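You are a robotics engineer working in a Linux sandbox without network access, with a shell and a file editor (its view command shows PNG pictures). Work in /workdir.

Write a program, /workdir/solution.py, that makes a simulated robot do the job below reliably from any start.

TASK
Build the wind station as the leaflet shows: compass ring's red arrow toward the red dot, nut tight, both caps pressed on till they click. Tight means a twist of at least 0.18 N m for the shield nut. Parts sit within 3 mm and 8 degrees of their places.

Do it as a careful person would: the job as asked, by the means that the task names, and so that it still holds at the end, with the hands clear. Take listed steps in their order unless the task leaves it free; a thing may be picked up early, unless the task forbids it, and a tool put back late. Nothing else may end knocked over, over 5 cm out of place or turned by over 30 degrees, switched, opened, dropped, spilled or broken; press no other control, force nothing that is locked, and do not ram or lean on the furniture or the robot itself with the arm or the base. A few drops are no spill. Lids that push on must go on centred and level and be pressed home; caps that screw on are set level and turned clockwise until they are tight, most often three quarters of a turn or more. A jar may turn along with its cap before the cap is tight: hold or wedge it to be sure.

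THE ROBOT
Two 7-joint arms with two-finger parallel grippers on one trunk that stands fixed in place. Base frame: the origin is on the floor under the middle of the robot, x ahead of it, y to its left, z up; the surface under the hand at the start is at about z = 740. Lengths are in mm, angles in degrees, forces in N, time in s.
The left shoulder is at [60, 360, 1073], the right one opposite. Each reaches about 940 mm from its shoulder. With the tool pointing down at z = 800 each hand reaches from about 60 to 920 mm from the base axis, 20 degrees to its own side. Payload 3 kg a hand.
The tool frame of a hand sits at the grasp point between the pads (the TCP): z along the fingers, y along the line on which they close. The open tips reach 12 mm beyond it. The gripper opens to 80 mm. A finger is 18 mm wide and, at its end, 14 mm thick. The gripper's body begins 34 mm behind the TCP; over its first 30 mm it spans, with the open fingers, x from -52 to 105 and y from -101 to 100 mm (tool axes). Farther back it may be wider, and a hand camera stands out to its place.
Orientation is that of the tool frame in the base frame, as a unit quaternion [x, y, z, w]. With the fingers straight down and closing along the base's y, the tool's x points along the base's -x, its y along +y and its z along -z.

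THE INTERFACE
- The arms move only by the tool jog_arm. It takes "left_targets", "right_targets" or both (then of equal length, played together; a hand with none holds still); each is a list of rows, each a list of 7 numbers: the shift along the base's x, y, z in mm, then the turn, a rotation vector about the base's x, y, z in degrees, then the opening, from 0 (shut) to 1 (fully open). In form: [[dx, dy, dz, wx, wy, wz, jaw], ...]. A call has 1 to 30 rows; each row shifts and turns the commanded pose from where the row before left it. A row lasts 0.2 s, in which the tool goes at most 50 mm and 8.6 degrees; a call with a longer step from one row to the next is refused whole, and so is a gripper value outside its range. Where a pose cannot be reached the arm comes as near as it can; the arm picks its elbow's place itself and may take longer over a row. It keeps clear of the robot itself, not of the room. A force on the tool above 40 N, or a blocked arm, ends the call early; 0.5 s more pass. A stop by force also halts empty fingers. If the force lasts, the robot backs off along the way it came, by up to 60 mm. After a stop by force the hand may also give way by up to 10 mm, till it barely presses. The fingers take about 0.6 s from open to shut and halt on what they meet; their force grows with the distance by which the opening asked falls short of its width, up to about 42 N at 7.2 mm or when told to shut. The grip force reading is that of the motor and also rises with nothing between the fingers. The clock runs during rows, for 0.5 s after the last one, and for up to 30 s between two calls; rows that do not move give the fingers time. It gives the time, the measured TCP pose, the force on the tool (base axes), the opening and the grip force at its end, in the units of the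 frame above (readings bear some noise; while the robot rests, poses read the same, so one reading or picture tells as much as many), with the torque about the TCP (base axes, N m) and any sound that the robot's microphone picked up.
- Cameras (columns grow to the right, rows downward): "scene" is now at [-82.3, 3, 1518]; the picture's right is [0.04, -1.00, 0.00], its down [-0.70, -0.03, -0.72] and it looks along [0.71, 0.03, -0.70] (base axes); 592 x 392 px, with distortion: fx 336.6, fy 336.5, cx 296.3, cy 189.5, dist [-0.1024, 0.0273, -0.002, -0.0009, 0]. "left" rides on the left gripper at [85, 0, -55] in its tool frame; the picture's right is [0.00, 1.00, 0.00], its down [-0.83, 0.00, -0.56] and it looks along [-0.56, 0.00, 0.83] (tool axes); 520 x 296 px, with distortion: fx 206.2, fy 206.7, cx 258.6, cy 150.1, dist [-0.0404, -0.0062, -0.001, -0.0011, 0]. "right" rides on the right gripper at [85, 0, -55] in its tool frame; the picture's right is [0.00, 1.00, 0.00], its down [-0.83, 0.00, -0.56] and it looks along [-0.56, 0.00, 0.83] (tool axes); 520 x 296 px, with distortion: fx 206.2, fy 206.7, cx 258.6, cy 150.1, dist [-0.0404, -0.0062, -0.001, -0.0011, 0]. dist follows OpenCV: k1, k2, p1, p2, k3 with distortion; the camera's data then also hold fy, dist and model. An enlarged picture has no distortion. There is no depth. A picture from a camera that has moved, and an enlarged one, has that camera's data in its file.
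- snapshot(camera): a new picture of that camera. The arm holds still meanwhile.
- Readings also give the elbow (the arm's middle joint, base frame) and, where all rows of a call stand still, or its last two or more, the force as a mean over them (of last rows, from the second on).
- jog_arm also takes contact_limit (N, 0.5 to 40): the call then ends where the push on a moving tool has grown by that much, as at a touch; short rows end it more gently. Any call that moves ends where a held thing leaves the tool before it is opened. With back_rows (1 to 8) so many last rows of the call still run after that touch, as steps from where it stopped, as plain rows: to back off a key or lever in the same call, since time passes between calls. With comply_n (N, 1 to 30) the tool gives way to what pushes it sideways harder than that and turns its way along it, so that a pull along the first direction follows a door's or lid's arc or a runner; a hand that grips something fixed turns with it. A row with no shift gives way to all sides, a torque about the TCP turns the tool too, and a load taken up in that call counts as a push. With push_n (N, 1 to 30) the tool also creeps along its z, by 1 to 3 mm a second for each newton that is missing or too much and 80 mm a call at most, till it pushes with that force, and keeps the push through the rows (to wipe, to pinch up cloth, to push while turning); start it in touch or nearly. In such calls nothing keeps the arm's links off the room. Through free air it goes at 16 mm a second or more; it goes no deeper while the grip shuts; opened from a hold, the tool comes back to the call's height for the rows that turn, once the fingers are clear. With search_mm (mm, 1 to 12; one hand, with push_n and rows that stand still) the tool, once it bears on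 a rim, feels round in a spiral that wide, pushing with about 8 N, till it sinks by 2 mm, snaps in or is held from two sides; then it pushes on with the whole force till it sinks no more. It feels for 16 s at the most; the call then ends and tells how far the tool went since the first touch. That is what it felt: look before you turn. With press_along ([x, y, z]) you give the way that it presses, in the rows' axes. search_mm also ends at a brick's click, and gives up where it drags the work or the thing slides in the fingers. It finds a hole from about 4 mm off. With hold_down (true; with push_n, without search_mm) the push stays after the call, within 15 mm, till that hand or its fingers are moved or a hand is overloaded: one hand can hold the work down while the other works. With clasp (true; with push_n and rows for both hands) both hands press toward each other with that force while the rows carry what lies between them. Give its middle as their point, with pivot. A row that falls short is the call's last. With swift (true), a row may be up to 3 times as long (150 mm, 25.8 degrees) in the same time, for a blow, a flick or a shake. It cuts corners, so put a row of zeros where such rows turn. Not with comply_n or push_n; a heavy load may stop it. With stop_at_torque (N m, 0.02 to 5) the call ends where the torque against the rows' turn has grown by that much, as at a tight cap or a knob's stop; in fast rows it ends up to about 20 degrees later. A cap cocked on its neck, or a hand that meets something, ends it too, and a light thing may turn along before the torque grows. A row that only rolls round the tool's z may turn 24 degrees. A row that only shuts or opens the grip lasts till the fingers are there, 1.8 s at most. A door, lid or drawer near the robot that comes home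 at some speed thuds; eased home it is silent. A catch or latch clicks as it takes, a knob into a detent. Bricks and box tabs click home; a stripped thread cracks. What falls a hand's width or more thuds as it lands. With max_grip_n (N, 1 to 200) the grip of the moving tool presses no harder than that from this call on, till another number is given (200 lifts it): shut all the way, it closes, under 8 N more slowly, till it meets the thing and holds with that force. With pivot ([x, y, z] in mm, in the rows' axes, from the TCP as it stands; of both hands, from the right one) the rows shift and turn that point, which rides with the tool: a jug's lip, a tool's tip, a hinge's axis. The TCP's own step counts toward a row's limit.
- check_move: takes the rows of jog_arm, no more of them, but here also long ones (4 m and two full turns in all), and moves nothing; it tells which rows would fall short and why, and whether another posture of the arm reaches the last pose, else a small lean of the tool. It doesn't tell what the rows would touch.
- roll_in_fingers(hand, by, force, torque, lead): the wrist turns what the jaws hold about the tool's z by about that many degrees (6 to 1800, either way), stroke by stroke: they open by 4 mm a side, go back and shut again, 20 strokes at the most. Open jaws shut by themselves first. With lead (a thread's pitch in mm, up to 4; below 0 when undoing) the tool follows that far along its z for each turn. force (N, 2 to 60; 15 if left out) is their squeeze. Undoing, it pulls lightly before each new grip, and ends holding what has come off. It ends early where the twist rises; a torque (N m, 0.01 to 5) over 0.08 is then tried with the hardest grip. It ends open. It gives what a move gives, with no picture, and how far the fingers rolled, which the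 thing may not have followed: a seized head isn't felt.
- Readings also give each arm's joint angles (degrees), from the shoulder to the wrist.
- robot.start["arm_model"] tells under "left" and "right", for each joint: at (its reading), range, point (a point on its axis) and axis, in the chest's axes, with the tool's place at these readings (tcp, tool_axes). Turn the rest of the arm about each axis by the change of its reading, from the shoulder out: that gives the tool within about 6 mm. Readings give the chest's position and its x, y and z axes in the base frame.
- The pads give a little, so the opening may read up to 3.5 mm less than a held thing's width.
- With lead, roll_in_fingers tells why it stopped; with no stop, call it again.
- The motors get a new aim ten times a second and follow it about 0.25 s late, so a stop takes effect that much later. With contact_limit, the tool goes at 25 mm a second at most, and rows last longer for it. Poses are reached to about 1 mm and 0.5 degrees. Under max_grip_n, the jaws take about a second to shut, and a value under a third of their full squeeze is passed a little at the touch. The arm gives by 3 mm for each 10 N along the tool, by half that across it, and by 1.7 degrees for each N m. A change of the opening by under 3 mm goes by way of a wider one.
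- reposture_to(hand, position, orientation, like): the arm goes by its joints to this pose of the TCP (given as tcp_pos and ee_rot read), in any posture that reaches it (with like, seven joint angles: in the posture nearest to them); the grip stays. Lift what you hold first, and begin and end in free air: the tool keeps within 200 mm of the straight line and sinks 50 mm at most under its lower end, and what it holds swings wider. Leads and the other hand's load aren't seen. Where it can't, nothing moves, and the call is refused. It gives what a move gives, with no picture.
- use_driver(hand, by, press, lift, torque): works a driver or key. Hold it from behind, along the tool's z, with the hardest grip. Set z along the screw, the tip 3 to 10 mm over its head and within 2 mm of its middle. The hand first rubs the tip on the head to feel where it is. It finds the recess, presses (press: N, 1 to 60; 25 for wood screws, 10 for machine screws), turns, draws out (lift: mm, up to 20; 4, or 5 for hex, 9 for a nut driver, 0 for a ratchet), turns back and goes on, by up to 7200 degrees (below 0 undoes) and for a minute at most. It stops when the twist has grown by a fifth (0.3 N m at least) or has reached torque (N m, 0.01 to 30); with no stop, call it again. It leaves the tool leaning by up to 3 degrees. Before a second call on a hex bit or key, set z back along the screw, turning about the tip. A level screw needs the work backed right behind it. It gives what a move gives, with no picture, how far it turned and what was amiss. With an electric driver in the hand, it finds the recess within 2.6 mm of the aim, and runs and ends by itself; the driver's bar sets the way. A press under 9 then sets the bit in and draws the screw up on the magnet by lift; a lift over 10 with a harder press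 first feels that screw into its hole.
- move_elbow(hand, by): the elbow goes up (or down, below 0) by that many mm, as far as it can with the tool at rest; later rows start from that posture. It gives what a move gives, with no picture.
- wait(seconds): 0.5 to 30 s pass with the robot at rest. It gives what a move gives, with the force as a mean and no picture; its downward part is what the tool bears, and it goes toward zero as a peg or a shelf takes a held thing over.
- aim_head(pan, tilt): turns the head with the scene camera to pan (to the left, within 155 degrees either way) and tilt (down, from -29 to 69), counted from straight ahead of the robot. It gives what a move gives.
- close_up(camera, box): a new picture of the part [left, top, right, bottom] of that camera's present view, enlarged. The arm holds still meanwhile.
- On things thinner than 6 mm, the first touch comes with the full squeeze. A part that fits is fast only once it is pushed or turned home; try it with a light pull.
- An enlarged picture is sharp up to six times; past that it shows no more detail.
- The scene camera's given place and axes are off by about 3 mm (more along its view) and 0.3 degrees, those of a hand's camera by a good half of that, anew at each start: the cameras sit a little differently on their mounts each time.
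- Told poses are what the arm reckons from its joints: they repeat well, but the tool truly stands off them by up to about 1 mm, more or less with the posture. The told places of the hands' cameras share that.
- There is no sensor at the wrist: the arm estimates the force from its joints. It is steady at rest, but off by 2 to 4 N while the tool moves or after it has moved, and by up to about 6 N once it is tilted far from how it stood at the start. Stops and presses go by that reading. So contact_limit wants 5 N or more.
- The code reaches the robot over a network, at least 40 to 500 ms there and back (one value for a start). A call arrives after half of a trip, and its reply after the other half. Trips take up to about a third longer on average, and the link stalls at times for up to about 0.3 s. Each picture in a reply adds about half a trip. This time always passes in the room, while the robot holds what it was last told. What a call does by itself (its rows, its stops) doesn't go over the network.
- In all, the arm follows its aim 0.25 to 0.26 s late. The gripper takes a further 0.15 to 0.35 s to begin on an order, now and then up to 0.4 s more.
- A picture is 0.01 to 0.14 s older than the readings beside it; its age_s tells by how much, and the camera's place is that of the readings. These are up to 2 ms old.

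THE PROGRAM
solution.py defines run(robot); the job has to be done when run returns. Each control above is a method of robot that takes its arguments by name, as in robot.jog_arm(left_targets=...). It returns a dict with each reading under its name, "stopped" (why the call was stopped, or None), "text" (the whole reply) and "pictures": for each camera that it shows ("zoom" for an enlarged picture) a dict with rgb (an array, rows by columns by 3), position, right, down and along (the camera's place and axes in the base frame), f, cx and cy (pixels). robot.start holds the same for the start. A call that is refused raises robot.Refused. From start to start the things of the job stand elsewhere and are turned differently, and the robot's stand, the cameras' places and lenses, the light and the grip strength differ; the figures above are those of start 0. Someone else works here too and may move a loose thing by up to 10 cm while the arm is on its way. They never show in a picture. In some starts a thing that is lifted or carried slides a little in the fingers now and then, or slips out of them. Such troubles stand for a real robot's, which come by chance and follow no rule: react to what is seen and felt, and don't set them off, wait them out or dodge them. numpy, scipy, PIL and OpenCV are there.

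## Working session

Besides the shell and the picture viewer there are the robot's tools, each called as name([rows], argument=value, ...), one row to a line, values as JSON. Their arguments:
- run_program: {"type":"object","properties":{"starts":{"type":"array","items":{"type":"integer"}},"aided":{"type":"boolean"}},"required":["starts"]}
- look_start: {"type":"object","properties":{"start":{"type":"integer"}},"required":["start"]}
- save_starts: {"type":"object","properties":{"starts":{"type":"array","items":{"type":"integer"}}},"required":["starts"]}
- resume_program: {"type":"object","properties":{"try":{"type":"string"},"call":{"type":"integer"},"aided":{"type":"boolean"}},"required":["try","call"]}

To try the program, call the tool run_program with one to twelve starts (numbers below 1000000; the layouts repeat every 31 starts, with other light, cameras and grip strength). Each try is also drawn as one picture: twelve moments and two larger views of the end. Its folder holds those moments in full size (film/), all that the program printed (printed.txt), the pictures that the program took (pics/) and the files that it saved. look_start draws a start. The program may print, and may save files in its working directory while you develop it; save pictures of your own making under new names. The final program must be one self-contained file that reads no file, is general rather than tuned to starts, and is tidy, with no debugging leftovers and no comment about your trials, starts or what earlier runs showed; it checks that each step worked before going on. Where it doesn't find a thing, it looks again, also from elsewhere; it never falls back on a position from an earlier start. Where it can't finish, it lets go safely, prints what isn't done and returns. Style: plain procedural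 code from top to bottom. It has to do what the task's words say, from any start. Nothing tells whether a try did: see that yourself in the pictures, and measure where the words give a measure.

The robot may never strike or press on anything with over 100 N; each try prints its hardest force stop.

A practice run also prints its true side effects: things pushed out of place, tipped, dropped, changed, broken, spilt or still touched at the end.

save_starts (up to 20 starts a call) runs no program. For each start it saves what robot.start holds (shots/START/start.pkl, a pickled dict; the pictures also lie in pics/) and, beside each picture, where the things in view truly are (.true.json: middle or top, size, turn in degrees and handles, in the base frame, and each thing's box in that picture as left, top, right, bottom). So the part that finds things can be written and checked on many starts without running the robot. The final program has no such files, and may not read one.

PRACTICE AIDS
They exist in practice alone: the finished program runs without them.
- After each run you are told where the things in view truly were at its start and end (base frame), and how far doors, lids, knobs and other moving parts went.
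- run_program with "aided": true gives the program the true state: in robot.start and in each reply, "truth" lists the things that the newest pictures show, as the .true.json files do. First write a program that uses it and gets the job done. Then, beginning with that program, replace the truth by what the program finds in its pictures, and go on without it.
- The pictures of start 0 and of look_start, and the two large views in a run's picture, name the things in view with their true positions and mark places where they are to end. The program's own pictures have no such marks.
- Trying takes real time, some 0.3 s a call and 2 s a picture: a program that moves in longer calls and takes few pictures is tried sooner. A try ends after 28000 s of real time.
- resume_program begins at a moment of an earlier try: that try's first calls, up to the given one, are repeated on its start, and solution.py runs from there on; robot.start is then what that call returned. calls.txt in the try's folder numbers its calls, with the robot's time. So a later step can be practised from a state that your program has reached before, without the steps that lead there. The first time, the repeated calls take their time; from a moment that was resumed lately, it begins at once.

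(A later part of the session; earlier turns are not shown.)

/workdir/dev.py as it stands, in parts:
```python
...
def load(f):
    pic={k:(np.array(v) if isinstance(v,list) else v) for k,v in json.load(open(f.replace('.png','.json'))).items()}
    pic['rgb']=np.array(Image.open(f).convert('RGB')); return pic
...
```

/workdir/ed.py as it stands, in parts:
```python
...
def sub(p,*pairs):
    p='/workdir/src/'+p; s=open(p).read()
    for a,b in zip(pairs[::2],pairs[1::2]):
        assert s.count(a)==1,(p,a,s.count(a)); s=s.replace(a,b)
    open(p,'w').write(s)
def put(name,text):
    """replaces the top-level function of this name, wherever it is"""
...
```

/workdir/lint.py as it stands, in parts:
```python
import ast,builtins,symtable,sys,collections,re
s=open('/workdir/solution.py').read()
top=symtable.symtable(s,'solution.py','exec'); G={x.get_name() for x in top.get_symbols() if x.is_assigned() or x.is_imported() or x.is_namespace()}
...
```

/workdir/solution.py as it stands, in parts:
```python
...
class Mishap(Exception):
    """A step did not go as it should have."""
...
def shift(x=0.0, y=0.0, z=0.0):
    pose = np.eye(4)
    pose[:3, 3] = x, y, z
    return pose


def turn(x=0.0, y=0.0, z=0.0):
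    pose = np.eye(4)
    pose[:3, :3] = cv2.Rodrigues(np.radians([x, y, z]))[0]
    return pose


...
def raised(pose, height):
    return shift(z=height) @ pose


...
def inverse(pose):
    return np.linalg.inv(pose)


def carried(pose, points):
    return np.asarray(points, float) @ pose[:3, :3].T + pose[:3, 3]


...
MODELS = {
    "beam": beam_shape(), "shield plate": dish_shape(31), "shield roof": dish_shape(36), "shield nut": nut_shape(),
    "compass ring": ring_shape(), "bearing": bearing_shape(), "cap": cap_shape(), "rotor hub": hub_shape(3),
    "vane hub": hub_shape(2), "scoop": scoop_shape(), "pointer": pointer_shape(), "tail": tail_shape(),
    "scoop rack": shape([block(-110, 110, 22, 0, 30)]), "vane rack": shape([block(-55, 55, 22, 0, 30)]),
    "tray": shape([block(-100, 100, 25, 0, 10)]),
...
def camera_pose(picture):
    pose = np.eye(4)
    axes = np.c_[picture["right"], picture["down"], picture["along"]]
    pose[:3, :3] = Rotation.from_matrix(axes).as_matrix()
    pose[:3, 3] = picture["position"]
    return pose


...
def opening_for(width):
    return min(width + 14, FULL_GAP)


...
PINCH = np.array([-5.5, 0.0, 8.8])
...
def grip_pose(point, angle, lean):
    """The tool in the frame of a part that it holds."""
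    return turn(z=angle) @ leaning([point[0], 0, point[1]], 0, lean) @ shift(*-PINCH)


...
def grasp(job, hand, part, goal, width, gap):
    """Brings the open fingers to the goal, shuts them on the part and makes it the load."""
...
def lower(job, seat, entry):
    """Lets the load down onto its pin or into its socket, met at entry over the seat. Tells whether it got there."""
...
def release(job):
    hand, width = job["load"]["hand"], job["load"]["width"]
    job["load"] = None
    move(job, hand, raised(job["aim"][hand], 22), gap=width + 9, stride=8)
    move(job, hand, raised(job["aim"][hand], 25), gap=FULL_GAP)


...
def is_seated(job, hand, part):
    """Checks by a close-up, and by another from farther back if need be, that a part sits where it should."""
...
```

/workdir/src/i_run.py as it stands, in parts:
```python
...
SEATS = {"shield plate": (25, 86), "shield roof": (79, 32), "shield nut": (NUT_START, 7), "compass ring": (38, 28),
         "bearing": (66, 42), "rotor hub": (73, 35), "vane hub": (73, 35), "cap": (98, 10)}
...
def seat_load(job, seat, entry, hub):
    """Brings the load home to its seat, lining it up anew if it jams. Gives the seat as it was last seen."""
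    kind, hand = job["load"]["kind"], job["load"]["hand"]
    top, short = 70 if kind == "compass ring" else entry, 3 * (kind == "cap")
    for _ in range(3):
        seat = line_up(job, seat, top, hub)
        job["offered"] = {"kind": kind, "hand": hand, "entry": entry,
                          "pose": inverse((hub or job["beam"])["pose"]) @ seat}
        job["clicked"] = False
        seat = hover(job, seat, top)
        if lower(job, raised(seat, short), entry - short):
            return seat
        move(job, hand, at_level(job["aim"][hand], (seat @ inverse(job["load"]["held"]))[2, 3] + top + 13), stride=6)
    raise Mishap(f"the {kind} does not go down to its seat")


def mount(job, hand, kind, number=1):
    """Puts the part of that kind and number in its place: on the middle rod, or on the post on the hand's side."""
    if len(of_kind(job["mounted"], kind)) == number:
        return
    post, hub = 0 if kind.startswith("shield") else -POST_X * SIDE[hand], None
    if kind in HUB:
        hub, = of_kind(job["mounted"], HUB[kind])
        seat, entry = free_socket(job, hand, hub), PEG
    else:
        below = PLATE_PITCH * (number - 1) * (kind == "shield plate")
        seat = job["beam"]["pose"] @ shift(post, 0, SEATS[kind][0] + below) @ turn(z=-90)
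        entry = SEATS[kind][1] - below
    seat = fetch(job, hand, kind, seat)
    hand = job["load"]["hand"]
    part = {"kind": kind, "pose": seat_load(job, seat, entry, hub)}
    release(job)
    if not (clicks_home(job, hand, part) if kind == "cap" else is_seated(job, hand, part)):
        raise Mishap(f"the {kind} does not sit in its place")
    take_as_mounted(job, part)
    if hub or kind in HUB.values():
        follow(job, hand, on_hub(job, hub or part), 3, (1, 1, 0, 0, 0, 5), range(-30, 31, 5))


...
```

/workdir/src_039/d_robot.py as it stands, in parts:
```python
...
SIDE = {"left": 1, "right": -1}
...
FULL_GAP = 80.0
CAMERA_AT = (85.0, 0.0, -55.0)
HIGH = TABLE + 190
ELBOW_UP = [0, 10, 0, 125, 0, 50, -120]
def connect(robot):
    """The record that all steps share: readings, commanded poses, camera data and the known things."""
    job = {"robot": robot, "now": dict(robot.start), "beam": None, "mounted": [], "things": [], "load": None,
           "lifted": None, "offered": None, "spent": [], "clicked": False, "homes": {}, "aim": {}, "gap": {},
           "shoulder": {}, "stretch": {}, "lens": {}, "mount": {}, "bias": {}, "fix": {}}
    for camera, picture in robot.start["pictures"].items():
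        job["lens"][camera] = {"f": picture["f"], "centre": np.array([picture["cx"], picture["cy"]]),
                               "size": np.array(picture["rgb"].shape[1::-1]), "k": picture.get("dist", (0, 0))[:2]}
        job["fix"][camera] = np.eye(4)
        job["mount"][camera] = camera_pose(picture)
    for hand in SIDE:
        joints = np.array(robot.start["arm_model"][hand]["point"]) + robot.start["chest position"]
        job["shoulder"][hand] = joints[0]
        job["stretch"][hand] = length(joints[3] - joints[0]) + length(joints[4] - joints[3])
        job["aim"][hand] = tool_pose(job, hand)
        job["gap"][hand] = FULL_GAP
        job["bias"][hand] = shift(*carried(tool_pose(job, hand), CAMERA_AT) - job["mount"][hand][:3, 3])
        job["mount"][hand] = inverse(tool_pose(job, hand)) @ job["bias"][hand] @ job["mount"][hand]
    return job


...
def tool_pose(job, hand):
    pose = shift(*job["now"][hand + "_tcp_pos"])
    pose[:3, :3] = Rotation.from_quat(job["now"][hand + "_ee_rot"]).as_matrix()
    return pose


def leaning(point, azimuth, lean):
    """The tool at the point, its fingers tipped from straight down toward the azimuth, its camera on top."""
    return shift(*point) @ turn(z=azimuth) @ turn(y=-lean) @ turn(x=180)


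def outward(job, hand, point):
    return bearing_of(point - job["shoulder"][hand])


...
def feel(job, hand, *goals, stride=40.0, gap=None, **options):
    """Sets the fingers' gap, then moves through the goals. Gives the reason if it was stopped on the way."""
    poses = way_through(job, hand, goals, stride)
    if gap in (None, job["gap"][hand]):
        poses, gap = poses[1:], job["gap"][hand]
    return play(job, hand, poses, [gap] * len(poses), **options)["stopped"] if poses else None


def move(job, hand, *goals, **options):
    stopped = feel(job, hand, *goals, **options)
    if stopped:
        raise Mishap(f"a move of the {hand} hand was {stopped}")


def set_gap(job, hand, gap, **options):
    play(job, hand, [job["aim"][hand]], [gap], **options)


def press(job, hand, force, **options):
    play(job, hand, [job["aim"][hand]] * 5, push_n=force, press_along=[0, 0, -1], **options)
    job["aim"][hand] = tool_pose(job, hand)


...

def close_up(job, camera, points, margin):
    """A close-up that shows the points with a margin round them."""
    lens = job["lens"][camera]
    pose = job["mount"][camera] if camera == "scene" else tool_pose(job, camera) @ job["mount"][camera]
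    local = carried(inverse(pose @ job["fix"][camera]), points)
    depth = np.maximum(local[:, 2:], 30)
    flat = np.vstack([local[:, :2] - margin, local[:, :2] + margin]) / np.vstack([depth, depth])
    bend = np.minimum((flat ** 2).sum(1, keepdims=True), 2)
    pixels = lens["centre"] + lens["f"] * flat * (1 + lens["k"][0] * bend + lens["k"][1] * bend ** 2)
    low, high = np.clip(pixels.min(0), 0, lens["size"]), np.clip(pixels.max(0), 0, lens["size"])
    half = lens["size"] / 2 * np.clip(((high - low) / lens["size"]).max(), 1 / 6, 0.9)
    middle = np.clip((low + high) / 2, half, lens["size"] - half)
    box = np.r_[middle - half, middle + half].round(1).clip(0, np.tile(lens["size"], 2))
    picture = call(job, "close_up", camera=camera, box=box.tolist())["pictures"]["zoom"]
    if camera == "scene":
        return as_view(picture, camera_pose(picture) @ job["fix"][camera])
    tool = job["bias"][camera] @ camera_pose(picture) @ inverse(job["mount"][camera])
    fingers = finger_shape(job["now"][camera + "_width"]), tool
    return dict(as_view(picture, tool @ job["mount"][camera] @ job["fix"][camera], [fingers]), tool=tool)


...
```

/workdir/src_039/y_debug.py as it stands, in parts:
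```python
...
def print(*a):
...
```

```bash
cd /workdir && cat > /tmp/p.py <<'EOF'
import sys; sys.path.insert(0,'/workdir')
from ed import *
sub('d_robot.py',
'CAMERA_AT = (85.0, 0.0, -55.0)\n','',
'"bias": {}','"offsets": {}',
'''        job["bias"][hand] = shift(*carried(tool_pose(job, hand), CAMERA_AT) - job["mount"][hand][:3, 3])
        job["mount"][hand] = inverse(tool_pose(job, hand)) @ job["bias"][hand] @ job["mount"][hand]
''','''        job["offsets"][hand] = np.zeros((0, 7))
        job["mount"][hand] = inverse(tool_pose(job, hand)) @ job["mount"][hand]
''',
'''def close_up(job, camera, points, margin):''','''def tool_in_picture(job, hand, picture):
    """The tool's pose when the picture was taken, in the terms of the arm's readings.

    The two differ by one offset along the base's axes and one along the tool's; all pictures so far give them.
    """
    tool = camera_pose(picture) @ inverse(job["mount"][hand])
    axes = np.c_[np.eye(3), tool[:3, :3]]
    rows = job["offsets"][hand] = np.r_[job["offsets"][hand], np.c_[axes, (tool_pose(job, hand) - tool)[:3, 3]]]
    return shift(*axes @ np.linalg.lstsq(rows[:, :6], rows[:, 6], rcond=0.02)[0]) @ tool


def close_up(job, camera, points, margin):''',
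'tool = job["bias"][camera] @ camera_pose(picture) @ inverse(job["mount"][camera])','tool = tool_in_picture(job, camera, picture)')
put('clicks_home','''
def clicks_home(job, seat):
    """Lets go of the cap and presses on its top with the shut fingertips; takes it again unless it clicks."""
    cap, hand = job["load"], job["load"]["hand"]
    grip, top = tool_pose(job, hand), carried(seat, [0, 0, MODELS["cap"]["high"][2]])
    on_top = leaning(top, outward(job, hand, top), 18) @ shift(*-PINCH)
    release(job)
    for force in (18, 27):
        if not job["clicked"]:
            move(job, hand, raised(on_top, 16), gap=0, stride=8)
            feel(job, hand, on_top, stride=2, contact_limit=6)
            press(job, hand, force)
            move(job, hand, raised(on_top, 35), stride=8)
    set_gap(job, hand, FULL_GAP)
    if job["clicked"]:
        print("A cap has clicked home.")
    else:
        move(job, hand, raised(grip, 30))
        grasp(job, hand, dict(cap, pose=grip @ cap["held"]), grip, cap["width"], opening_for(cap["width"]))
    return job["clicked"]
''')
sub('i_run.py',
'''        if lower(job, raised(seat, short), entry - short):
''','''        if lower(job, raised(seat, short), entry - short) and (kind != "cap" or clicks_home(job, seat)):
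''',
'''    release(job)
    if not (clicks_home(job, hand, part) if kind == "cap" else is_seated(job, hand, part)):
        raise Mishap(f"the {kind} does not sit in its place")
''','''    if kind != "cap":
        release(job)
        if not is_seated(job, hand, part):
            raise Mishap(f"the {kind} does not sit in its place")
''')
EOF
python3 /tmp/p.py && python3 build.py final && python3 lint.py && cat >> solution.py <<'EOF'


plain_call = call
def call(job, control, **a):
    r = plain_call(job, control, **a)
    n = job["now"]
    if control != "close_up":
        print(n["right_tcp_pos"], n["right_force"], n["right_width"], r.get("heard") or "", "S" * bool(n["stopped"]), a.get("push_n", ""))
    return r


def run(robot):
    hand = "right"
    lens = {"f": 206.2, "centre": np.array([258.6, 150.1]), "size": np.array([520, 296]), "k": (-0.04, -0.006)}
    job = {"robot": robot, "now": dict(robot.start), "clicked": False, "aim": {}, "gap": {"right": 0, "left": 80}, "things": [],
           "shoulder": {h: np.array([60., 360 * SIDE[h], 1073]) for h in SIDE}, "stretch": {h: STRETCH for h in SIDE},
           "lens": {hand: lens}, "offsets": {hand: np.zeros((0, 7))}}
    for h in SIDE:
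        job["aim"][h] = tool_pose(job, h)
    p = robot.close_up(camera=hand, box=[200, 90, 320, 170])["pictures"]["zoom"]
    m = inverse(tool_pose(job, hand)) @ camera_pose(p)
    true = m.copy(); true[:3, 3] = 84.55, -0.4, -57.4
    job["mount"], job["fix"] = {hand: m}, {hand: inverse(m) @ true}
    beam = shift(830, -31, 740) @ turn(z=-90)
    job["beam"] = {"kind": "beam", "pose": beam}
    job["mounted"] = [{"kind": k, "pose": shift(830, -166, 740 + SEATS[k][0]) @ turn(z=a)} for k, a in (("compass ring", 180), ("bearing", 0), ("vane hub", 15))]
    job["load"] = {"kind": "cap", "hand": hand, "width": 21, "held": shift(-3.5) @ inverse(grip_pose((0, 6.5), 0, 18))}
    seat = shift(830, -166, 838) @ turn(z=15)
    if not clicks_home(job, seat):
        print("RETRY")
        move(job, hand, raised(job["aim"][hand], 20), stride=6)
        seat_load(job, seat, 10, None)
EOF
python3 - <<'EOF'
import pickle
j=pickle.load(open('/workdir/runs/036_start43/ck_04.pkl','rb')); j=j.get('job',j)
open('/workdir/solution.py','a').write('STRETCH = %.1f\n' % j['stretch']['right'])
EOF
```

```text
1980 lines
unused globals: ['run']
```

resume_program(try="041_start9032", call=330)

```text
start 9032: the program ran to its end; ended at 732 s after 31 calls; force stops 0; side effects: none; picture: runs/047_start9032/film.png
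truly, at the start (base frame, mm): spindle bearing middle [618.0, 85.0, 753.0], turned -89.0 degrees; spindle bearing middle [619.0, 35.0, 753.0], turned -89.0 degrees; rotor hub middle [671.0, 155.0, 752.0], turned -91.0 degrees; wind scoop middle [675.0, 268.0, 775.0], turned 101.0 degrees; wind scoop middle [749.0, 283.0, 775.0], turned 101.0 degrees; wind scoop middle [822.0, 297.0, 775.0], turned 101.0 degrees; compass ring middle [616.0, -174.0, 745.0], turned -63.0 degrees; vane hub middle [665.0, -280.0, 752.0], turned -75.0 degrees; vane tail middle [843.0, -402.0, 785.0], turned -69.0 degrees; vane pointer middle [783.0, -413.0, 768.0], turned -69.0 degrees; shield plate middle [716.0, 66.0, 751.0], turned -96.0 degrees; shield plate middle [723.0, -23.0, 751.0], turned -87.0 degrees; shield plate middle [727.0, -132.0, 751.0], turned -107.0 degrees; shield roof middle [765.0, -258.0, 751.0], turned -87.0 degrees; spindle cap middle [620.0, -15.0, 758.0], turned -89.0 degrees; spindle cap middle [622.0, -65.0, 758.0], turned -89.0 degrees
truly, at the end (base frame, mm): spindle bearing middle [829.0, 104.0, 809.0], turned -89.0 degrees; spindle bearing middle [830.0, -166.0, 809.0], turned -128.0 degrees; rotor hub middle [825.0, 105.0, 825.0], turned 165.0 degrees; wind scoop middle [675.0, 268.0, 775.0], turned 101.0 degrees; wind scoop middle [749.0, 283.0, 775.0], turned 101.0 degrees; wind scoop middle [822.0, 297.0, 775.0], turned 101.0 degrees; compass ring middle [830.0, -166.0, 783.0], turned 90.0 degrees; vane hub middle [830.0, -166.0, 825.0], turned 15.0 degrees; vane tail middle [843.0, -402.0, 785.0], turned -69.0 degrees; vane pointer middle [783.0, -413.0, 768.0], turned -69.0 degrees; shield plate middle [830.0, -31.0, 812.0], turned -111.0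 degrees; shield plate middle [830.0, -31.0, 794.0], turned -87.0 degrees; shield plate middle [830.0, -31.0, 776.0], turned -102.0 degrees; shield roof middle [830.0, -31.0, 830.0], turned -64.0 degrees; spindle cap middle [621.0, -15.0, 758.0], turned -89.0 degrees; spindle cap middle [831.0, -166.0, 848.0], turned -42.0 degrees
[837.9, -163.7, 875.7] [-0.3, -0.4, 0.9] 30.0   
[837.5, -163.4, 900.8] [0.0, 0.1, 0.1] 80.0   
[832.5, -164.9, 880.6] [1.1, -1.3, 1.4] 0.0   
[832.7, -164.7, 872.2] [0.0, 0.3, 1.3] 0.0  S 
[833.6, -164.7, 871.6] [-3.1, -1.1, 18.1] 0.0   18
[830.9, -165.6, 886.6] [0.4, 0.1, 0.2] 0.0   
[832.7, -165.3, 879.9] [1.1, -0.1, 1.1] 0.0   
[832.9, -165.4, 872.0] [0.6, -0.1, 2.6] 0.0  S 
[834.4, -164.7, 871.5] [-2.0, -0.9, 26.2] 0.0   27
[830.8, -166.3, 881.8] [0.8, -0.4, 1.4] 0.0   
[830.8, -166.3, 881.9] [0.8, -0.4, 1.3] 80.0   
[839.2, -162.6, 888.9] [0.2, 0.2, 0.5] 80.0   
[839.4, -162.7, 858.9] [1.4, 0.0, 1.6] 35.5   
[839.4, -162.6, 859.0] [1.4, -0.3, 2.0] 20.3   
RETRY
[839.3, -162.6, 878.6] [0.8, -0.2, 0.9] 20.3   
[789.0, -177.5, 882.0] [0.3, 0.8, 0.6] 20.3   
[834.6, -163.0, 878.2] [0.9, 0.0, 1.0] 20.3   
[827.8, -165.3, 881.4] [0.2, 0.1, 1.4] 20.3   
[827.9, -165.4, 871.1] [0.8, 0.0, 1.3] 20.3   
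[828.6, -165.7, 860.1] [3.7, 0.1, 2.2] 20.3   
[828.3, -165.9, 882.2] [1.3, -1.1, 1.0] 30.0   
[828.0, -165.2, 908.2] [0.6, -0.1, 2.0] 80.0   
[832.1, -164.2, 879.6] [0.5, -0.2, 1.0] 0.0   
[832.4, -164.2, 869.1] [-0.4, 0.2, 0.6] 0.0 snap S 
[832.7, -164.2, 868.9] [-7.0, -2.1, 18.5] 0.0   18
[832.2, -164.6, 887.1] [0.2, -0.1, -0.1] 0.0   
[832.3, -164.8, 886.9] [0.3, -0.3, 1.0] 80.0   
A cap has clicked home.
```

```bash
cd /workdir && ls && wc -l src/*.py && cat src/g_build.py
```

```text
bs.py
build.py
bz.py
bzb.py
callno.py
cands.pkl
d1.py
d10.py
d11.py
d12.py
d13.py
d14.py
d15.py
d16.py
d17.py
d18.py
d19.py
d2.py
d20.py
d21.py
d22.py
d23.py
d24.py
d25.py
d26.py
d27.py
d28.py
d29.py
d3.py
d30.py
d31.py
d32.py
d33.py
d34.py
d35.py
d36.py
d37.py
d38.py
d39.py
d4.py
d40.py
d41.py
d42.py
d43.py
d44.py
d45.py
d46.py
d47.py
d5.py
d50.py
d51.py
d52.py
d53.py
d54.py
d6.py
d7.py
d8.py
d9.py
dev.py
dims.py
dr.py
e.py
e0.py
e1.py
e2.py
e3.py
e4.py
e5.py
ed.py
ex.py
exams.pkl
exams.py
explib.py
fk.py
fk2.py
fk3.py
inj.py
lg.sh
lint.py
loc.py
located.pkl
mock.py
mont.py
nuts.py
off.py
pics
probe.py
rr.py
rr2.py
runs
shots
shove_side.txt
sits.py
solution.py
solution_039.py
solution_041.py
src
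src_017
src_020
src_025
src_026
src_033
src_035
src_036
src_039
src_pre_stray
st.sh
start0
t1.py
vw.py
x.pkl
xb.pkl
   177 src/a_geom.py
   105 src/b_models.py
   178 src/c_fit.py
   215 src/d_robot.py
   170 src/e_survey.py
   343 src/f_handle.py
   226 src/g_build.py
   410 src/h_stray.py
   145 src/i_run.py
   214 src/y_debug.py
  2183 total
# ---------------------------------------------------------------- nut and caps

NUT_START, NUT_HOME, NUT_TWIST = 109.0, 101.5, 0.18


def twist_borne(job, hand, arc):
    """Turns the nut in short steps. Gives the twist on it if it stood fast, forcing the fingers apart; else 0."""
    idle, widths, twists = job["now"][hand + "_wrist_torque"][2], [], []
    for pose in arc:
        reply = play(job, hand, [pose], [0], max_grip_n=28)
        widths.append(reply[hand + "_width"])
        twists.append(reply[hand + "_wrist_torque"][2] - idle)
    return max(twists) if max(widths - np.minimum.accumulate(widths)) > 0.65 else 0


def tighten(job, hand):
    """Turns the nut down stroke by stroke, till it sits on the roof and has stood fast twice."""
    nut, = of_kind(job["mounted"], "shield nut")
    point, fast = GRIPS["shield nut"][0][0], []
    for stroke in range(70):
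        axis = nut["pose"][:3, 3]
        arc = [shift(*axis) @ grip_pose(point, outward(job, hand, axis) - 8.2 * step, 38) for step in range(-9, 10)]
        arc = [pose for pose in arc if ease(job, hand, pose) > 2 and spare_reach(job, hand, pose) > 18]
        if stroke == 0:
            travel(job, hand, raised(arc[0], 35), FULL_GAP)
        if stroke % 5 == 0 or fast:
            change = follow(job, hand, [nut], 4, (2, 2, 2, 0, 0, 0))
            displace(without(station(job), nut), shift(*change[:2, 3]))
            arc = [change @ pose for pose in arc]
        to_go = nut["pose"][2, 3] - job["beam"]["pose"][2, 3] - NUT_HOME
        if len(fast) == 2:
            break
        move(job, hand, arc[0], gap=38, stride=10)
        settle(job, hand, arc[0], 1.1)
        arc[0] = job["aim"][hand]
        if to_go < 1.2 or stroke > 45 or fast:
            twist = twist_borne(job, hand, arc)
            if twist > NUT_TWIST:
                fast.append(twist)
        else:
            play(job, hand, arc, [0] * len(arc))
    move(job, hand, raised(job["aim"][hand], 35), gap=38, stride=15, max_grip_n=200)
    if len(fast) < 2 or to_go > 2.5:
        raise Mishap("the nut does not come tight on the roof")
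    print(f"The nut is tight: it stands fast under {max(fast):.2f} N m.")
    measure_beam(job)


def clicks_home(job, seat):
    """Lets go of the cap and presses on its top with the shut fingertips; takes it again unless it clicks."""
    cap, hand = job["load"], job["load"]["hand"]
    grip, top = tool_pose(job, hand), carried(seat, [0, 0, MODELS["cap"]["high"][2]])
    on_top = leaning(top, outward(job, hand, top), 18) @ shift(*-PINCH)
    release(job)
    for force in (18, 27):
        if not job["clicked"]:
            move(job, hand, raised(on_top, 16), gap=0, stride=8)
            feel(job, hand, on_top, stride=2, contact_limit=6)
            press(job, hand, force)
            move(job, hand, raised(on_top, 35), stride=8)
    set_gap(job, hand, FULL_GAP)
    if job["clicked"]:
        print("A cap has clicked home.")
    else:
        move(job, hand, raised(grip, 30))
        grasp(job, hand, dict(cap, pose=grip @ cap["held"]), grip, cap["width"], opening_for(cap["width"]))
    return job["clicked"]


# ---------------------------------------------------------------- hubs and racks

# How far a rack may be shifted outward and twisted before it is slid along its length, in order of choice.
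SIDESTEPS = [(0, 0), (12, 0), (12, 6), (24, 0), (24, 6), (24, 12), (30, 18), (0, -6), (-12, -12), (-15, 0), (-30, 0)]


def on_hub(job, hub):
    return [hub] + [thing for thing in job["mounted"] if HUB.get(thing["kind"]) == hub["kind"]]


def turn_hub(job, hand, hub, yaw, within):
    """Turns a hub to the yaw by straddling the socket on the robot's side, or the tail's fin, and leading it round."""
    period = LOOKS[hub["kind"]][1]
    for overshoot in range(1, 7):
        axis, by = hub["pose"][:3, 3], wrapped(yaw - yaw_of(hub["pose"]))
        if abs(by) < within:
            return
        azimuth, best = outward(job, hand, axis), 180 - np.clip(by / 2, -30, 30)
        first = best + wrapped(yaw_of(hub["pose"]) - azimuth - best, period)
        last = np.clip(first + by + np.sign(by) * overshoot, 85, 275)
        by_fin = any(abs(wrapped(yaw_of(tail["pose"]) - azimuth - first)) < 45
                     for tail in of_kind(on_hub(job, hub), "tail"))
        spot, gap = ([82, 0, 57], 7) if by_fin else ([26, 0, 14], 19.5)
        arc = [leaning(axis + carried(turn(z=azimuth + angle), spot), azimuth, 14) @ turn(z=-angle) @ shift(z=-8)
               for angle in np.linspace(first, last, int(abs(last - first) / 7) + 2)]
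        travel(job, hand, raised(arc[0], 32), 32)
        move(job, hand, arc[0], stride=5, contact_limit=9)
        play(job, hand, arc + arc[-1:] * 2, [gap] * (len(arc) + 2))
        move(job, hand, raised(arc[-1], 65), gap=32, stride=15)
        displace(on_hub(job, hub), about(axis, last - first))
        follow(job, hand, on_hub(job, hub), 3, (2, 2, 0, 0, 0, 5), range(-period // 2, period // 2, 5))
    raise Mishap(f"the {hub['kind']} does not stay where it is turned")


def free_socket(job, hand, hub):
    """The seat of an empty socket that faces away from the arm; the hub is turned if none does."""
    options = []
    for angle in range(0, 360, LOOKS[hub["kind"]][1]):
        socket = turn(z=angle) @ shift(SOCKET_X, 0, SOCKET_Z)
        seat = hub["pose"] @ socket
        if all(length(seat[:2, 3] - thing["pose"][:2, 3]) > 10 for thing in on_hub(job, hub)):
            options.append((wrapped(outward(job, hand, seat[:3, 3]) + 12 * SIDE[hand] - yaw_of(seat)), socket))
    by, socket = min(options, key=lambda option: abs(option[0]))
    turn_hub(job, hand, hub, yaw_of(hub["pose"]) + by, 22)
    return hub["pose"] @ socket


def in_rack(job, rack):
    """The parts that stand in the rack, nearest first."""
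    spots = [(carried(inverse(rack["pose"]), thing["pose"][:3, 3]), thing) for thing in job["things"]
             if HOLDER.get(thing["kind"]) == rack["kind"]]
    return [thing for (x, y, z), thing in sorted(spots, key=lambda entry: entry[0][0])
            if abs(x) < MODELS[rack["kind"]]["high"][0] and abs(y) < 8 and z > 25]


def end_grips(hand, rack, head):
    """Tool poses in a rack's frame, one finger on its near end and one behind the head at x = head; with their gaps."""
    end = -MODELS[rack["kind"]]["high"][0]
    for lean in (10, 15, 20, 25, 30, 34):
        span, sine, cosine = head + 6.4 - end, np.sin(np.radians(lean)), np.cos(np.radians(lean))
        drop = (span * sine + 7) / cosine
        gap = span * cosine + drop * sine
        yield leaning([end, 0, 41 - drop], 0, lean) @ shift(gap / 2, 0, -12) @ turn(z=-90 * SIDE[hand]), gap


def rack_grips(job, hand, rack):
    """The free grips by which a rack can be slid: by its end and its first part, or else by its sides."""
    parts, half, pose = in_rack(job, rack), MODELS[rack["kind"]]["high"][0], rack["pose"]
    by_end = end_grips(hand, rack, carried(inverse(pose), parts[0]["pose"][:3, 3])[0]) if parts else []
    by_sides = [(grip_pose((x, 25), 0, lean), 45) for x in np.linspace(8 - half, half - 8, 5) for lean in (5, 20, 34)]
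    return [(grip, gap) for grips, touched in ((by_end, parts), (by_sides, [])) for grip, gap in grips
            if clearance(hand_bodies(pose @ grip, gap + 12), obstacles(job, rack, *touched)) > 2]


def plan_slide(job, hand, rack, enough):
    """The least slide of a rack that is enough, which is a test on the change of its pose.

    Gives the tool in the rack's frame, its gap, and the rack's poses aside of where it stands and at the end.
    """
    group, start, grips = [rack] + in_rack(job, rack), rack["pose"], rack_grips(job, hand, rack)
    home = job["homes"].setdefault(rack["kind"], start)
    drawn = carried(inverse(start), home[:3, 3])[0]
    limits = [(body, min(clearance(as_bodies(group), [body]) - 1.5, 6)) for body in obstacles(job, *group)]
    for aside, twist in SIDESTEPS:
        line = home @ shift(y=aside * SIDE[hand]) @ turn(z=-twist * SIDE[hand])
        usable = [(grip, gap) for grip, gap in grips
                  if gap < 66 and min(ease(job, hand, pose @ grip) for pose in (start, line @ shift(-drawn))) > 4]
        for (grip, gap), step in itertools.product(usable[:1], (15, -15)):
            for way in np.arange(drawn, 320 if step > 0 else -30, step):
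                end = line @ shift(-way)
                moving = as_bodies(group, end @ inverse(start)) + hand_bodies(end @ grip, gap + 12)
                overhang = TABLE_FRONT - carried(end, MODELS[rack["kind"]]["corners"])[:, 0].min()
                touches = any(clearance(moving, [body]) < limit for body, limit in limits)
                if touches or overhang > 20 or ease(job, hand, end @ grip) < 2:
                    break
                if enough(end @ inverse(start)):
                    return grip, gap, line @ shift(-drawn), end
    raise Mishap(f"the {rack['kind']} cannot be slid as far as needed")


def come_to_rack(job, hand, rack, grip, gap):
    travel(job, hand, raised(rack["pose"] @ grip, 70), FULL_GAP)
    follow(job, hand, [rack] + in_rack(job, rack), 10, (5, 5, 0, 0, 0, 5), range(-8, 9, 2))
    move(job, hand, raised(rack["pose"] @ grip, 35), gap=gap + 12)
    move(job, hand, rack["pose"] @ grip, stride=5, contact_limit=9)


def leave_rack(job, hand, rack, gap, pose):
    group = [rack] + in_rack(job, rack)
    displace(group, pose @ inverse(rack["pose"]))
    move(job, hand, raised(job["aim"][hand], 70), gap=gap + 12, stride=15)
    follow(job, hand, group, 18, (5, 5, 0, 0, 0, 5), range(-14, 15, 2))


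def slide_rack(job, hand, rack, enough):
    grip, gap, beside, end = plan_slide(job, hand, rack, enough)
    come_to_rack(job, hand, rack, grip, gap)
    move(job, hand, beside @ grip, end @ grip, gap=gap - 3, stride=10)
    leave_rack(job, hand, rack, gap, end)


def fetch_rack(job, hand, rack, part, seat):
    """Slides a rack to where the hand can take the part out of it."""
    tools = [upright(part["pose"]) @ plan["grip"] for plan in grip_plans(job, hand, part, seat) if plan["at seat"] > 7]
    bodies = obstacles(job, rack, *in_rack(job, rack))
    slide_rack(job, hand, rack, lambda change: any(merit(job, hand, change @ tool, 27, bodies) > 6.5 for tool in tools))


def make_way(job, hand, bodies):
    """Turns the hubs by the least that takes their arms clear of the bodies."""
    for hub in of_kind(job["mounted"], *HUB.values()):
        arms, axis = on_hub(job, hub), hub["pose"][:3, 3]
        by = max(sorted(range(-60, 61, 10), key=abs),
                 key=lambda angle: clearance(bodies, as_bodies(arms, about(axis, angle)), 6))
        turn_hub(job, hand, hub, yaw_of(hub["pose"]) + by, 6)


def return_rack(job, hand, kind):
    """Pushes an emptied rack back along its length to where it stood."""
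    for rack in of_kind(job["things"], kind):
        way = carried(inverse(rack["pose"]), job["homes"].get(kind, rack["pose"])[:3, 3])[0]
        if way > 20:
            end, head = rack["pose"] @ shift(way), 30 - MODELS[kind]["high"][0]
            grip, gap = max(end_grips(hand, rack, head), key=lambda option: min(ease(job, hand, end @ option[0]), 6))
            tools = [rack["pose"] @ shift(x, 0, z) @ grip for x in np.linspace(0, way, 12) for z in (0, 35)]
            make_way(job, hand, [body for tool in tools for body in hand_bodies(tool, gap + 12)])
            come_to_rack(job, hand, rack, grip, gap)
            move(job, hand, end @ grip, gap=gap, stride=10)
            leave_rack(job, hand, rack, gap, end)


def align_hub(job, hand, kind, yaw, period):
    """Turns a hub till an arm of the kind points along the beam as in the leaflet."""
    for arm in of_kind(job["mounted"], kind)[:1]:
        hub, = of_kind(job["mounted"], HUB[kind])
        by = wrapped(yaw_of(job["beam"]["pose"]) + yaw - yaw_of(arm["pose"]), period)
        turn_hub(job, hand, hub, yaw_of(hub["pose"]) + by, 3)
```

```bash
cd /workdir && diff -ru src_039 src | head -300; cat e0.py; cat e4.py; cat build.py
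```

```text
diff -ru src_039/d_robot.py src/d_robot.py
--- src_039/d_robot.py	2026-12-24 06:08:14.076414046 +0000
+++ src/d_robot.py	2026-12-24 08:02:46.677528822 +0000
@@ -3,7 +3,6 @@
 SIDE = {"left": 1, "right": -1}
 OTHER = {"left": "right", "right": "left"}
 FULL_GAP = 80.0
-CAMERA_AT = (85.0, 0.0, -55.0)
 HIGH = TABLE + 190
 ELBOW_UP = [0, 10, 0, 125, 0, 50, -120]
 
@@ -12,7 +11,7 @@
     """The record that all steps share: readings, commanded poses, camera data and the known things."""
     job = {"robot": robot, "now": dict(robot.start), "beam": None, "mounted": [], "things": [], "load": None,
            "lifted": None, "offered": None, "spent": [], "clicked": False, "homes": {}, "aim": {}, "gap": {},
-           "shoulder": {}, "stretch": {}, "lens": {}, "mount": {}, "bias": {}, "fix": {}}
+           "shoulder": {}, "stretch": {}, "lens": {}, "mount": {}, "offsets": {}, "fix": {}}
     for camera, picture in robot.start["pictures"].items():
         job["lens"][camera] = {"f": picture["f"], "centre": np.array([picture["cx"], picture["cy"]]),
                                "size": np.array(picture["rgb"].shape[1::-1]), "k": picture.get("dist", (0, 0))[:2]}
@@ -24,8 +23,8 @@
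         job["stretch"][hand] = length(joints[3] - joints[0]) + length(joints[4] - joints[3])
         job["aim"][hand] = tool_pose(job, hand)
         job["gap"][hand] = FULL_GAP
-        job["bias"][hand] = shift(*carried(tool_pose(job, hand), CAMERA_AT) - job["mount"][hand][:3, 3])
-        job["mount"][hand] = inverse(tool_pose(job, hand)) @ job["bias"][hand] @ job["mount"][hand]
+        job["offsets"][hand] = np.zeros((0, 7))
+        job["mount"][hand] = inverse(tool_pose(job, hand)) @ job["mount"][hand]
     return job
 
 
@@ -165,6 +164,17 @@
 
 # ---------------------------------------------------------------- looking
 
+def tool_in_picture(job, hand, picture):
+    """The tool's pose when the picture was taken, in the terms of the arm's readings.
+
+    The two differ by one offset along the base's axes and one along the tool's; all pictures so far give them.
+    """
+    tool = camera_pose(picture) @ inverse(job["mount"][hand])
+    axes = np.c_[np.eye(3), tool[:3, :3]]
+    rows = job["offsets"][hand] = np.r_[job["offsets"][hand], np.c_[axes, (tool_pose(job, hand) - tool)[:3, 3]]]
+    return shift(*axes @ np.linalg.lstsq(rows[:, :6], rows[:, 6], rcond=0.02)[0]) @ tool
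+
+
 def close_up(job, camera, points, margin):
     """A close-up that shows the points with a margin round them."""
     lens = job["lens"][camera]
@@ -181,7 +191,7 @@
     picture = call(job, "close_up", camera=camera, box=box.tolist())["pictures"]["zoom"]
     if camera == "scene":
         return as_view(picture, camera_pose(picture) @ job["fix"][camera])
-    tool = job["bias"][camera] @ camera_pose(picture) @ inverse(job["mount"][camera])
+    tool = tool_in_picture(job, camera, picture)
     fingers = finger_shape(job["now"][camera + "_width"]), tool
     return dict(as_view(picture, tool @ job["mount"][camera] @ job["fix"][camera], [fingers]), tool=tool)
 
diff -ru src_039/g_build.py src/g_build.py
--- src_039/g_build.py	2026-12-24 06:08:14.076493701 +0000
+++ src/g_build.py	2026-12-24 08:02:46.681913256 +0000
@@ -46,16 +46,25 @@
     measure_beam(job)
 
 
-def clicks_home(job, hand):
-    """Presses the held cap down till it clicks; if nothing is heard, a light pull tells whether it is fast."""
-    for force in (13, 18, 23):
+def clicks_home(job, seat):
+    """Lets go of the cap and presses on its top with the shut fingertips; takes it again unless it clicks."""
+    cap, hand = job["load"], job["load"]["hand"]
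+    grip, top = tool_pose(job, hand), carried(seat, [0, 0, MODELS["cap"]["high"][2]])
+    on_top = leaning(top, outward(job, hand, top), 18) @ shift(*-PINCH)
+    release(job)
+    for force in (18, 27):
         if not job["clicked"]:
+            move(job, hand, raised(on_top, 16), gap=0, stride=8)
+            feel(job, hand, on_top, stride=2, contact_limit=6)
             press(job, hand, force)
+            move(job, hand, raised(on_top, 35), stride=8)
+    set_gap(job, hand, FULL_GAP)
     if job["clicked"]:
         print("A cap has clicked home.")
-        return True
-    feel(job, hand, raised(job["aim"][hand], 2))
-    return bool(feel(job, hand, raised(job["aim"][hand], 14), stride=2, contact_limit=7))
+    else:
+        move(job, hand, raised(grip, 30))
+        grasp(job, hand, dict(cap, pose=grip @ cap["held"]), grip, cap["width"], opening_for(cap["width"]))
+    return job["clicked"]
 
 
 # ---------------------------------------------------------------- hubs and racks
diff -ru src_039/h_stray.py src/h_stray.py
--- src_039/h_stray.py	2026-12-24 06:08:14.076712431 +0000
+++ src/h_stray.py	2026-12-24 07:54:52.481786941 +0000
@@ -369,7 +369,7 @@
     poses = [raised(seat, height) @ turn(z=angle) for height in np.arange(-1, offer["entry"] + 4, 3) for angle in turns]
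     spread = 2, 2, 4, 3, 3, 5 * (period > 0)
     pose, support = refine(MODELS[kind], search(MODELS[kind], poses, views[0], 2, spread, tries=8)[0], views, spread)
-    if support > 0.45 and kind != "cap" and sits_on(kind, pose, seat):
+    if support > 0.45 and (kind != "cap" or job["clicked"]) and sits_on(kind, pose, seat):
         take_as_mounted(job, {"kind": kind, "pose": shift(*seat[:3, 3]) @ turn(z=yaw_of(pose))})
     elif support > 0.45:
         return [{"kind": kind, "pose": pose, "doubted": True}]
diff -ru src_039/i_run.py src/i_run.py
--- src_039/i_run.py	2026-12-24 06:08:14.076512282 +0000
+++ src/i_run.py	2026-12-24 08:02:46.682649397 +0000
@@ -35,9 +35,9 @@
         seat = line_up(job, seat, top, hub)
         job["offered"] = {"kind": kind, "hand": hand, "entry": entry,
                           "pose": inverse((hub or job["beam"])["pose"]) @ seat}
-        seat = hover(job, seat, top)
         job["clicked"] = False
-        if lower(job, raised(seat, short), entry - short) and (kind != "cap" or clicks_home(job, hand)):
+        seat = hover(job, seat, top)
+        if lower(job, raised(seat, short), entry - short) and (kind != "cap" or clicks_home(job, seat)):
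             return seat
         move(job, hand, at_level(job["aim"][hand], (seat @ inverse(job["load"]["held"]))[2, 3] + top + 13), stride=6)
     raise Mishap(f"the {kind} does not go down to its seat")
@@ -58,9 +58,10 @@
     seat = fetch(job, hand, kind, seat)
     hand = job["load"]["hand"]
     part = {"kind": kind, "pose": seat_load(job, seat, entry, hub)}
-    release(job)
-    if not (kind == "cap" and job["clicked"] or is_seated(job, hand, part)):
-        raise Mishap(f"the {kind} does not sit in its place")
+    if kind != "cap":
+        release(job)
+        if not is_seated(job, hand, part):
+            raise Mishap(f"the {kind} does not sit in its place")
     take_as_mounted(job, part)
     if hub or kind in HUB.values():
         follow(job, hand, on_hub(job, hub or part), 3, (1, 1, 0, 0, 0, 5), range(-30, 31, 5))

# development only: lets go of a part on the way, to practise the recovery
real_line_up, real_move = line_up, move
INJ = {"left": {}, "rng": None}
def line_up(job, seat, top, hub):
    global move
    if INJ["left"].get(DBG["step"], 0) > 0:
        INJ["left"][DBG["step"]] -= 1
        rng = INJ["rng"]
        def dropping(job, hand, *goals, gap=None):
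            global move
            move = real_move
            poses = way_through(job, hand, goals, 40)
            k = max(int(len(poses) * 0.75 * rng.random() ** 2), INJ.get("least", 0))
            poses = poses[:k + 1]
            if not hub and rng.random() < INJ.get("tumble", 0):
                p = at_level(poses[-1], TABLE + 150)
                poses += [p] + way_to(job, hand, p, leaning(p[:3, 3], outward(job, hand, p[:3, 3]), 0) @ turn(y=rng.uniform(-5, 5)), 40)
                poses += [poses[-1] @ turn(y=-a) for a in range(8, 50, 8)]
            w = min(job["load"]["width"] + 16, 80)
            play(job, hand, poses + poses[-1:] * 3, [0] * len(poses) + [w] * 3)
            set_gap(job, hand, w)
            set_gap(job, hand, 0)
            raise Mishap("INJ")
        move = dropping
    return real_line_up(job, seat, top, hub)
def resumed(robot, first, last=99, recover=False):
    global TRIES
    TRIES = INJ.get("tries", 3)
    job = restored(robot, BLOB)
    DBG["step"] = first - 1
    if recover:
        let_go(job)
        survey(job)
    for step in (STEPS + TIDYING)[first - 1:last]:
        attempt(job, *step)
    let_go(job)
def run(robot):
    INJ.update(left={}, rng=np.random.default_rng(3), least=7, tries=4)
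    guarded(lambda r: resumed(r, 22, 25, False), robot)
"""build.py main.py [checkpoint.pkl]  -> solution.py with the debug chunk; build.py final -> the plain program"""
import sys,glob,base64,zlib
parts=[f for f in sorted(glob.glob('/workdir/src/*.py')) if 'y_debug' not in f]
s=''.join(open(f).read().rstrip('\n').lstrip('\n')+'\n\n\n' for f in parts).rstrip('\n')+'\n'
if sys.argv[1]!='final':
    s+=open('/workdir/src/y_debug.py').read()
    if len(sys.argv)>2: s+='\nBLOB=%r\n'%base64.b64encode(zlib.compress(open(sys.argv[2],'rb').read()))
    s+='\n'+open(sys.argv[1]).read()
compile(s,'solution.py','exec')
open('/workdir/solution.py','w').write(s); print(len(s.split('\n')),'lines')
```

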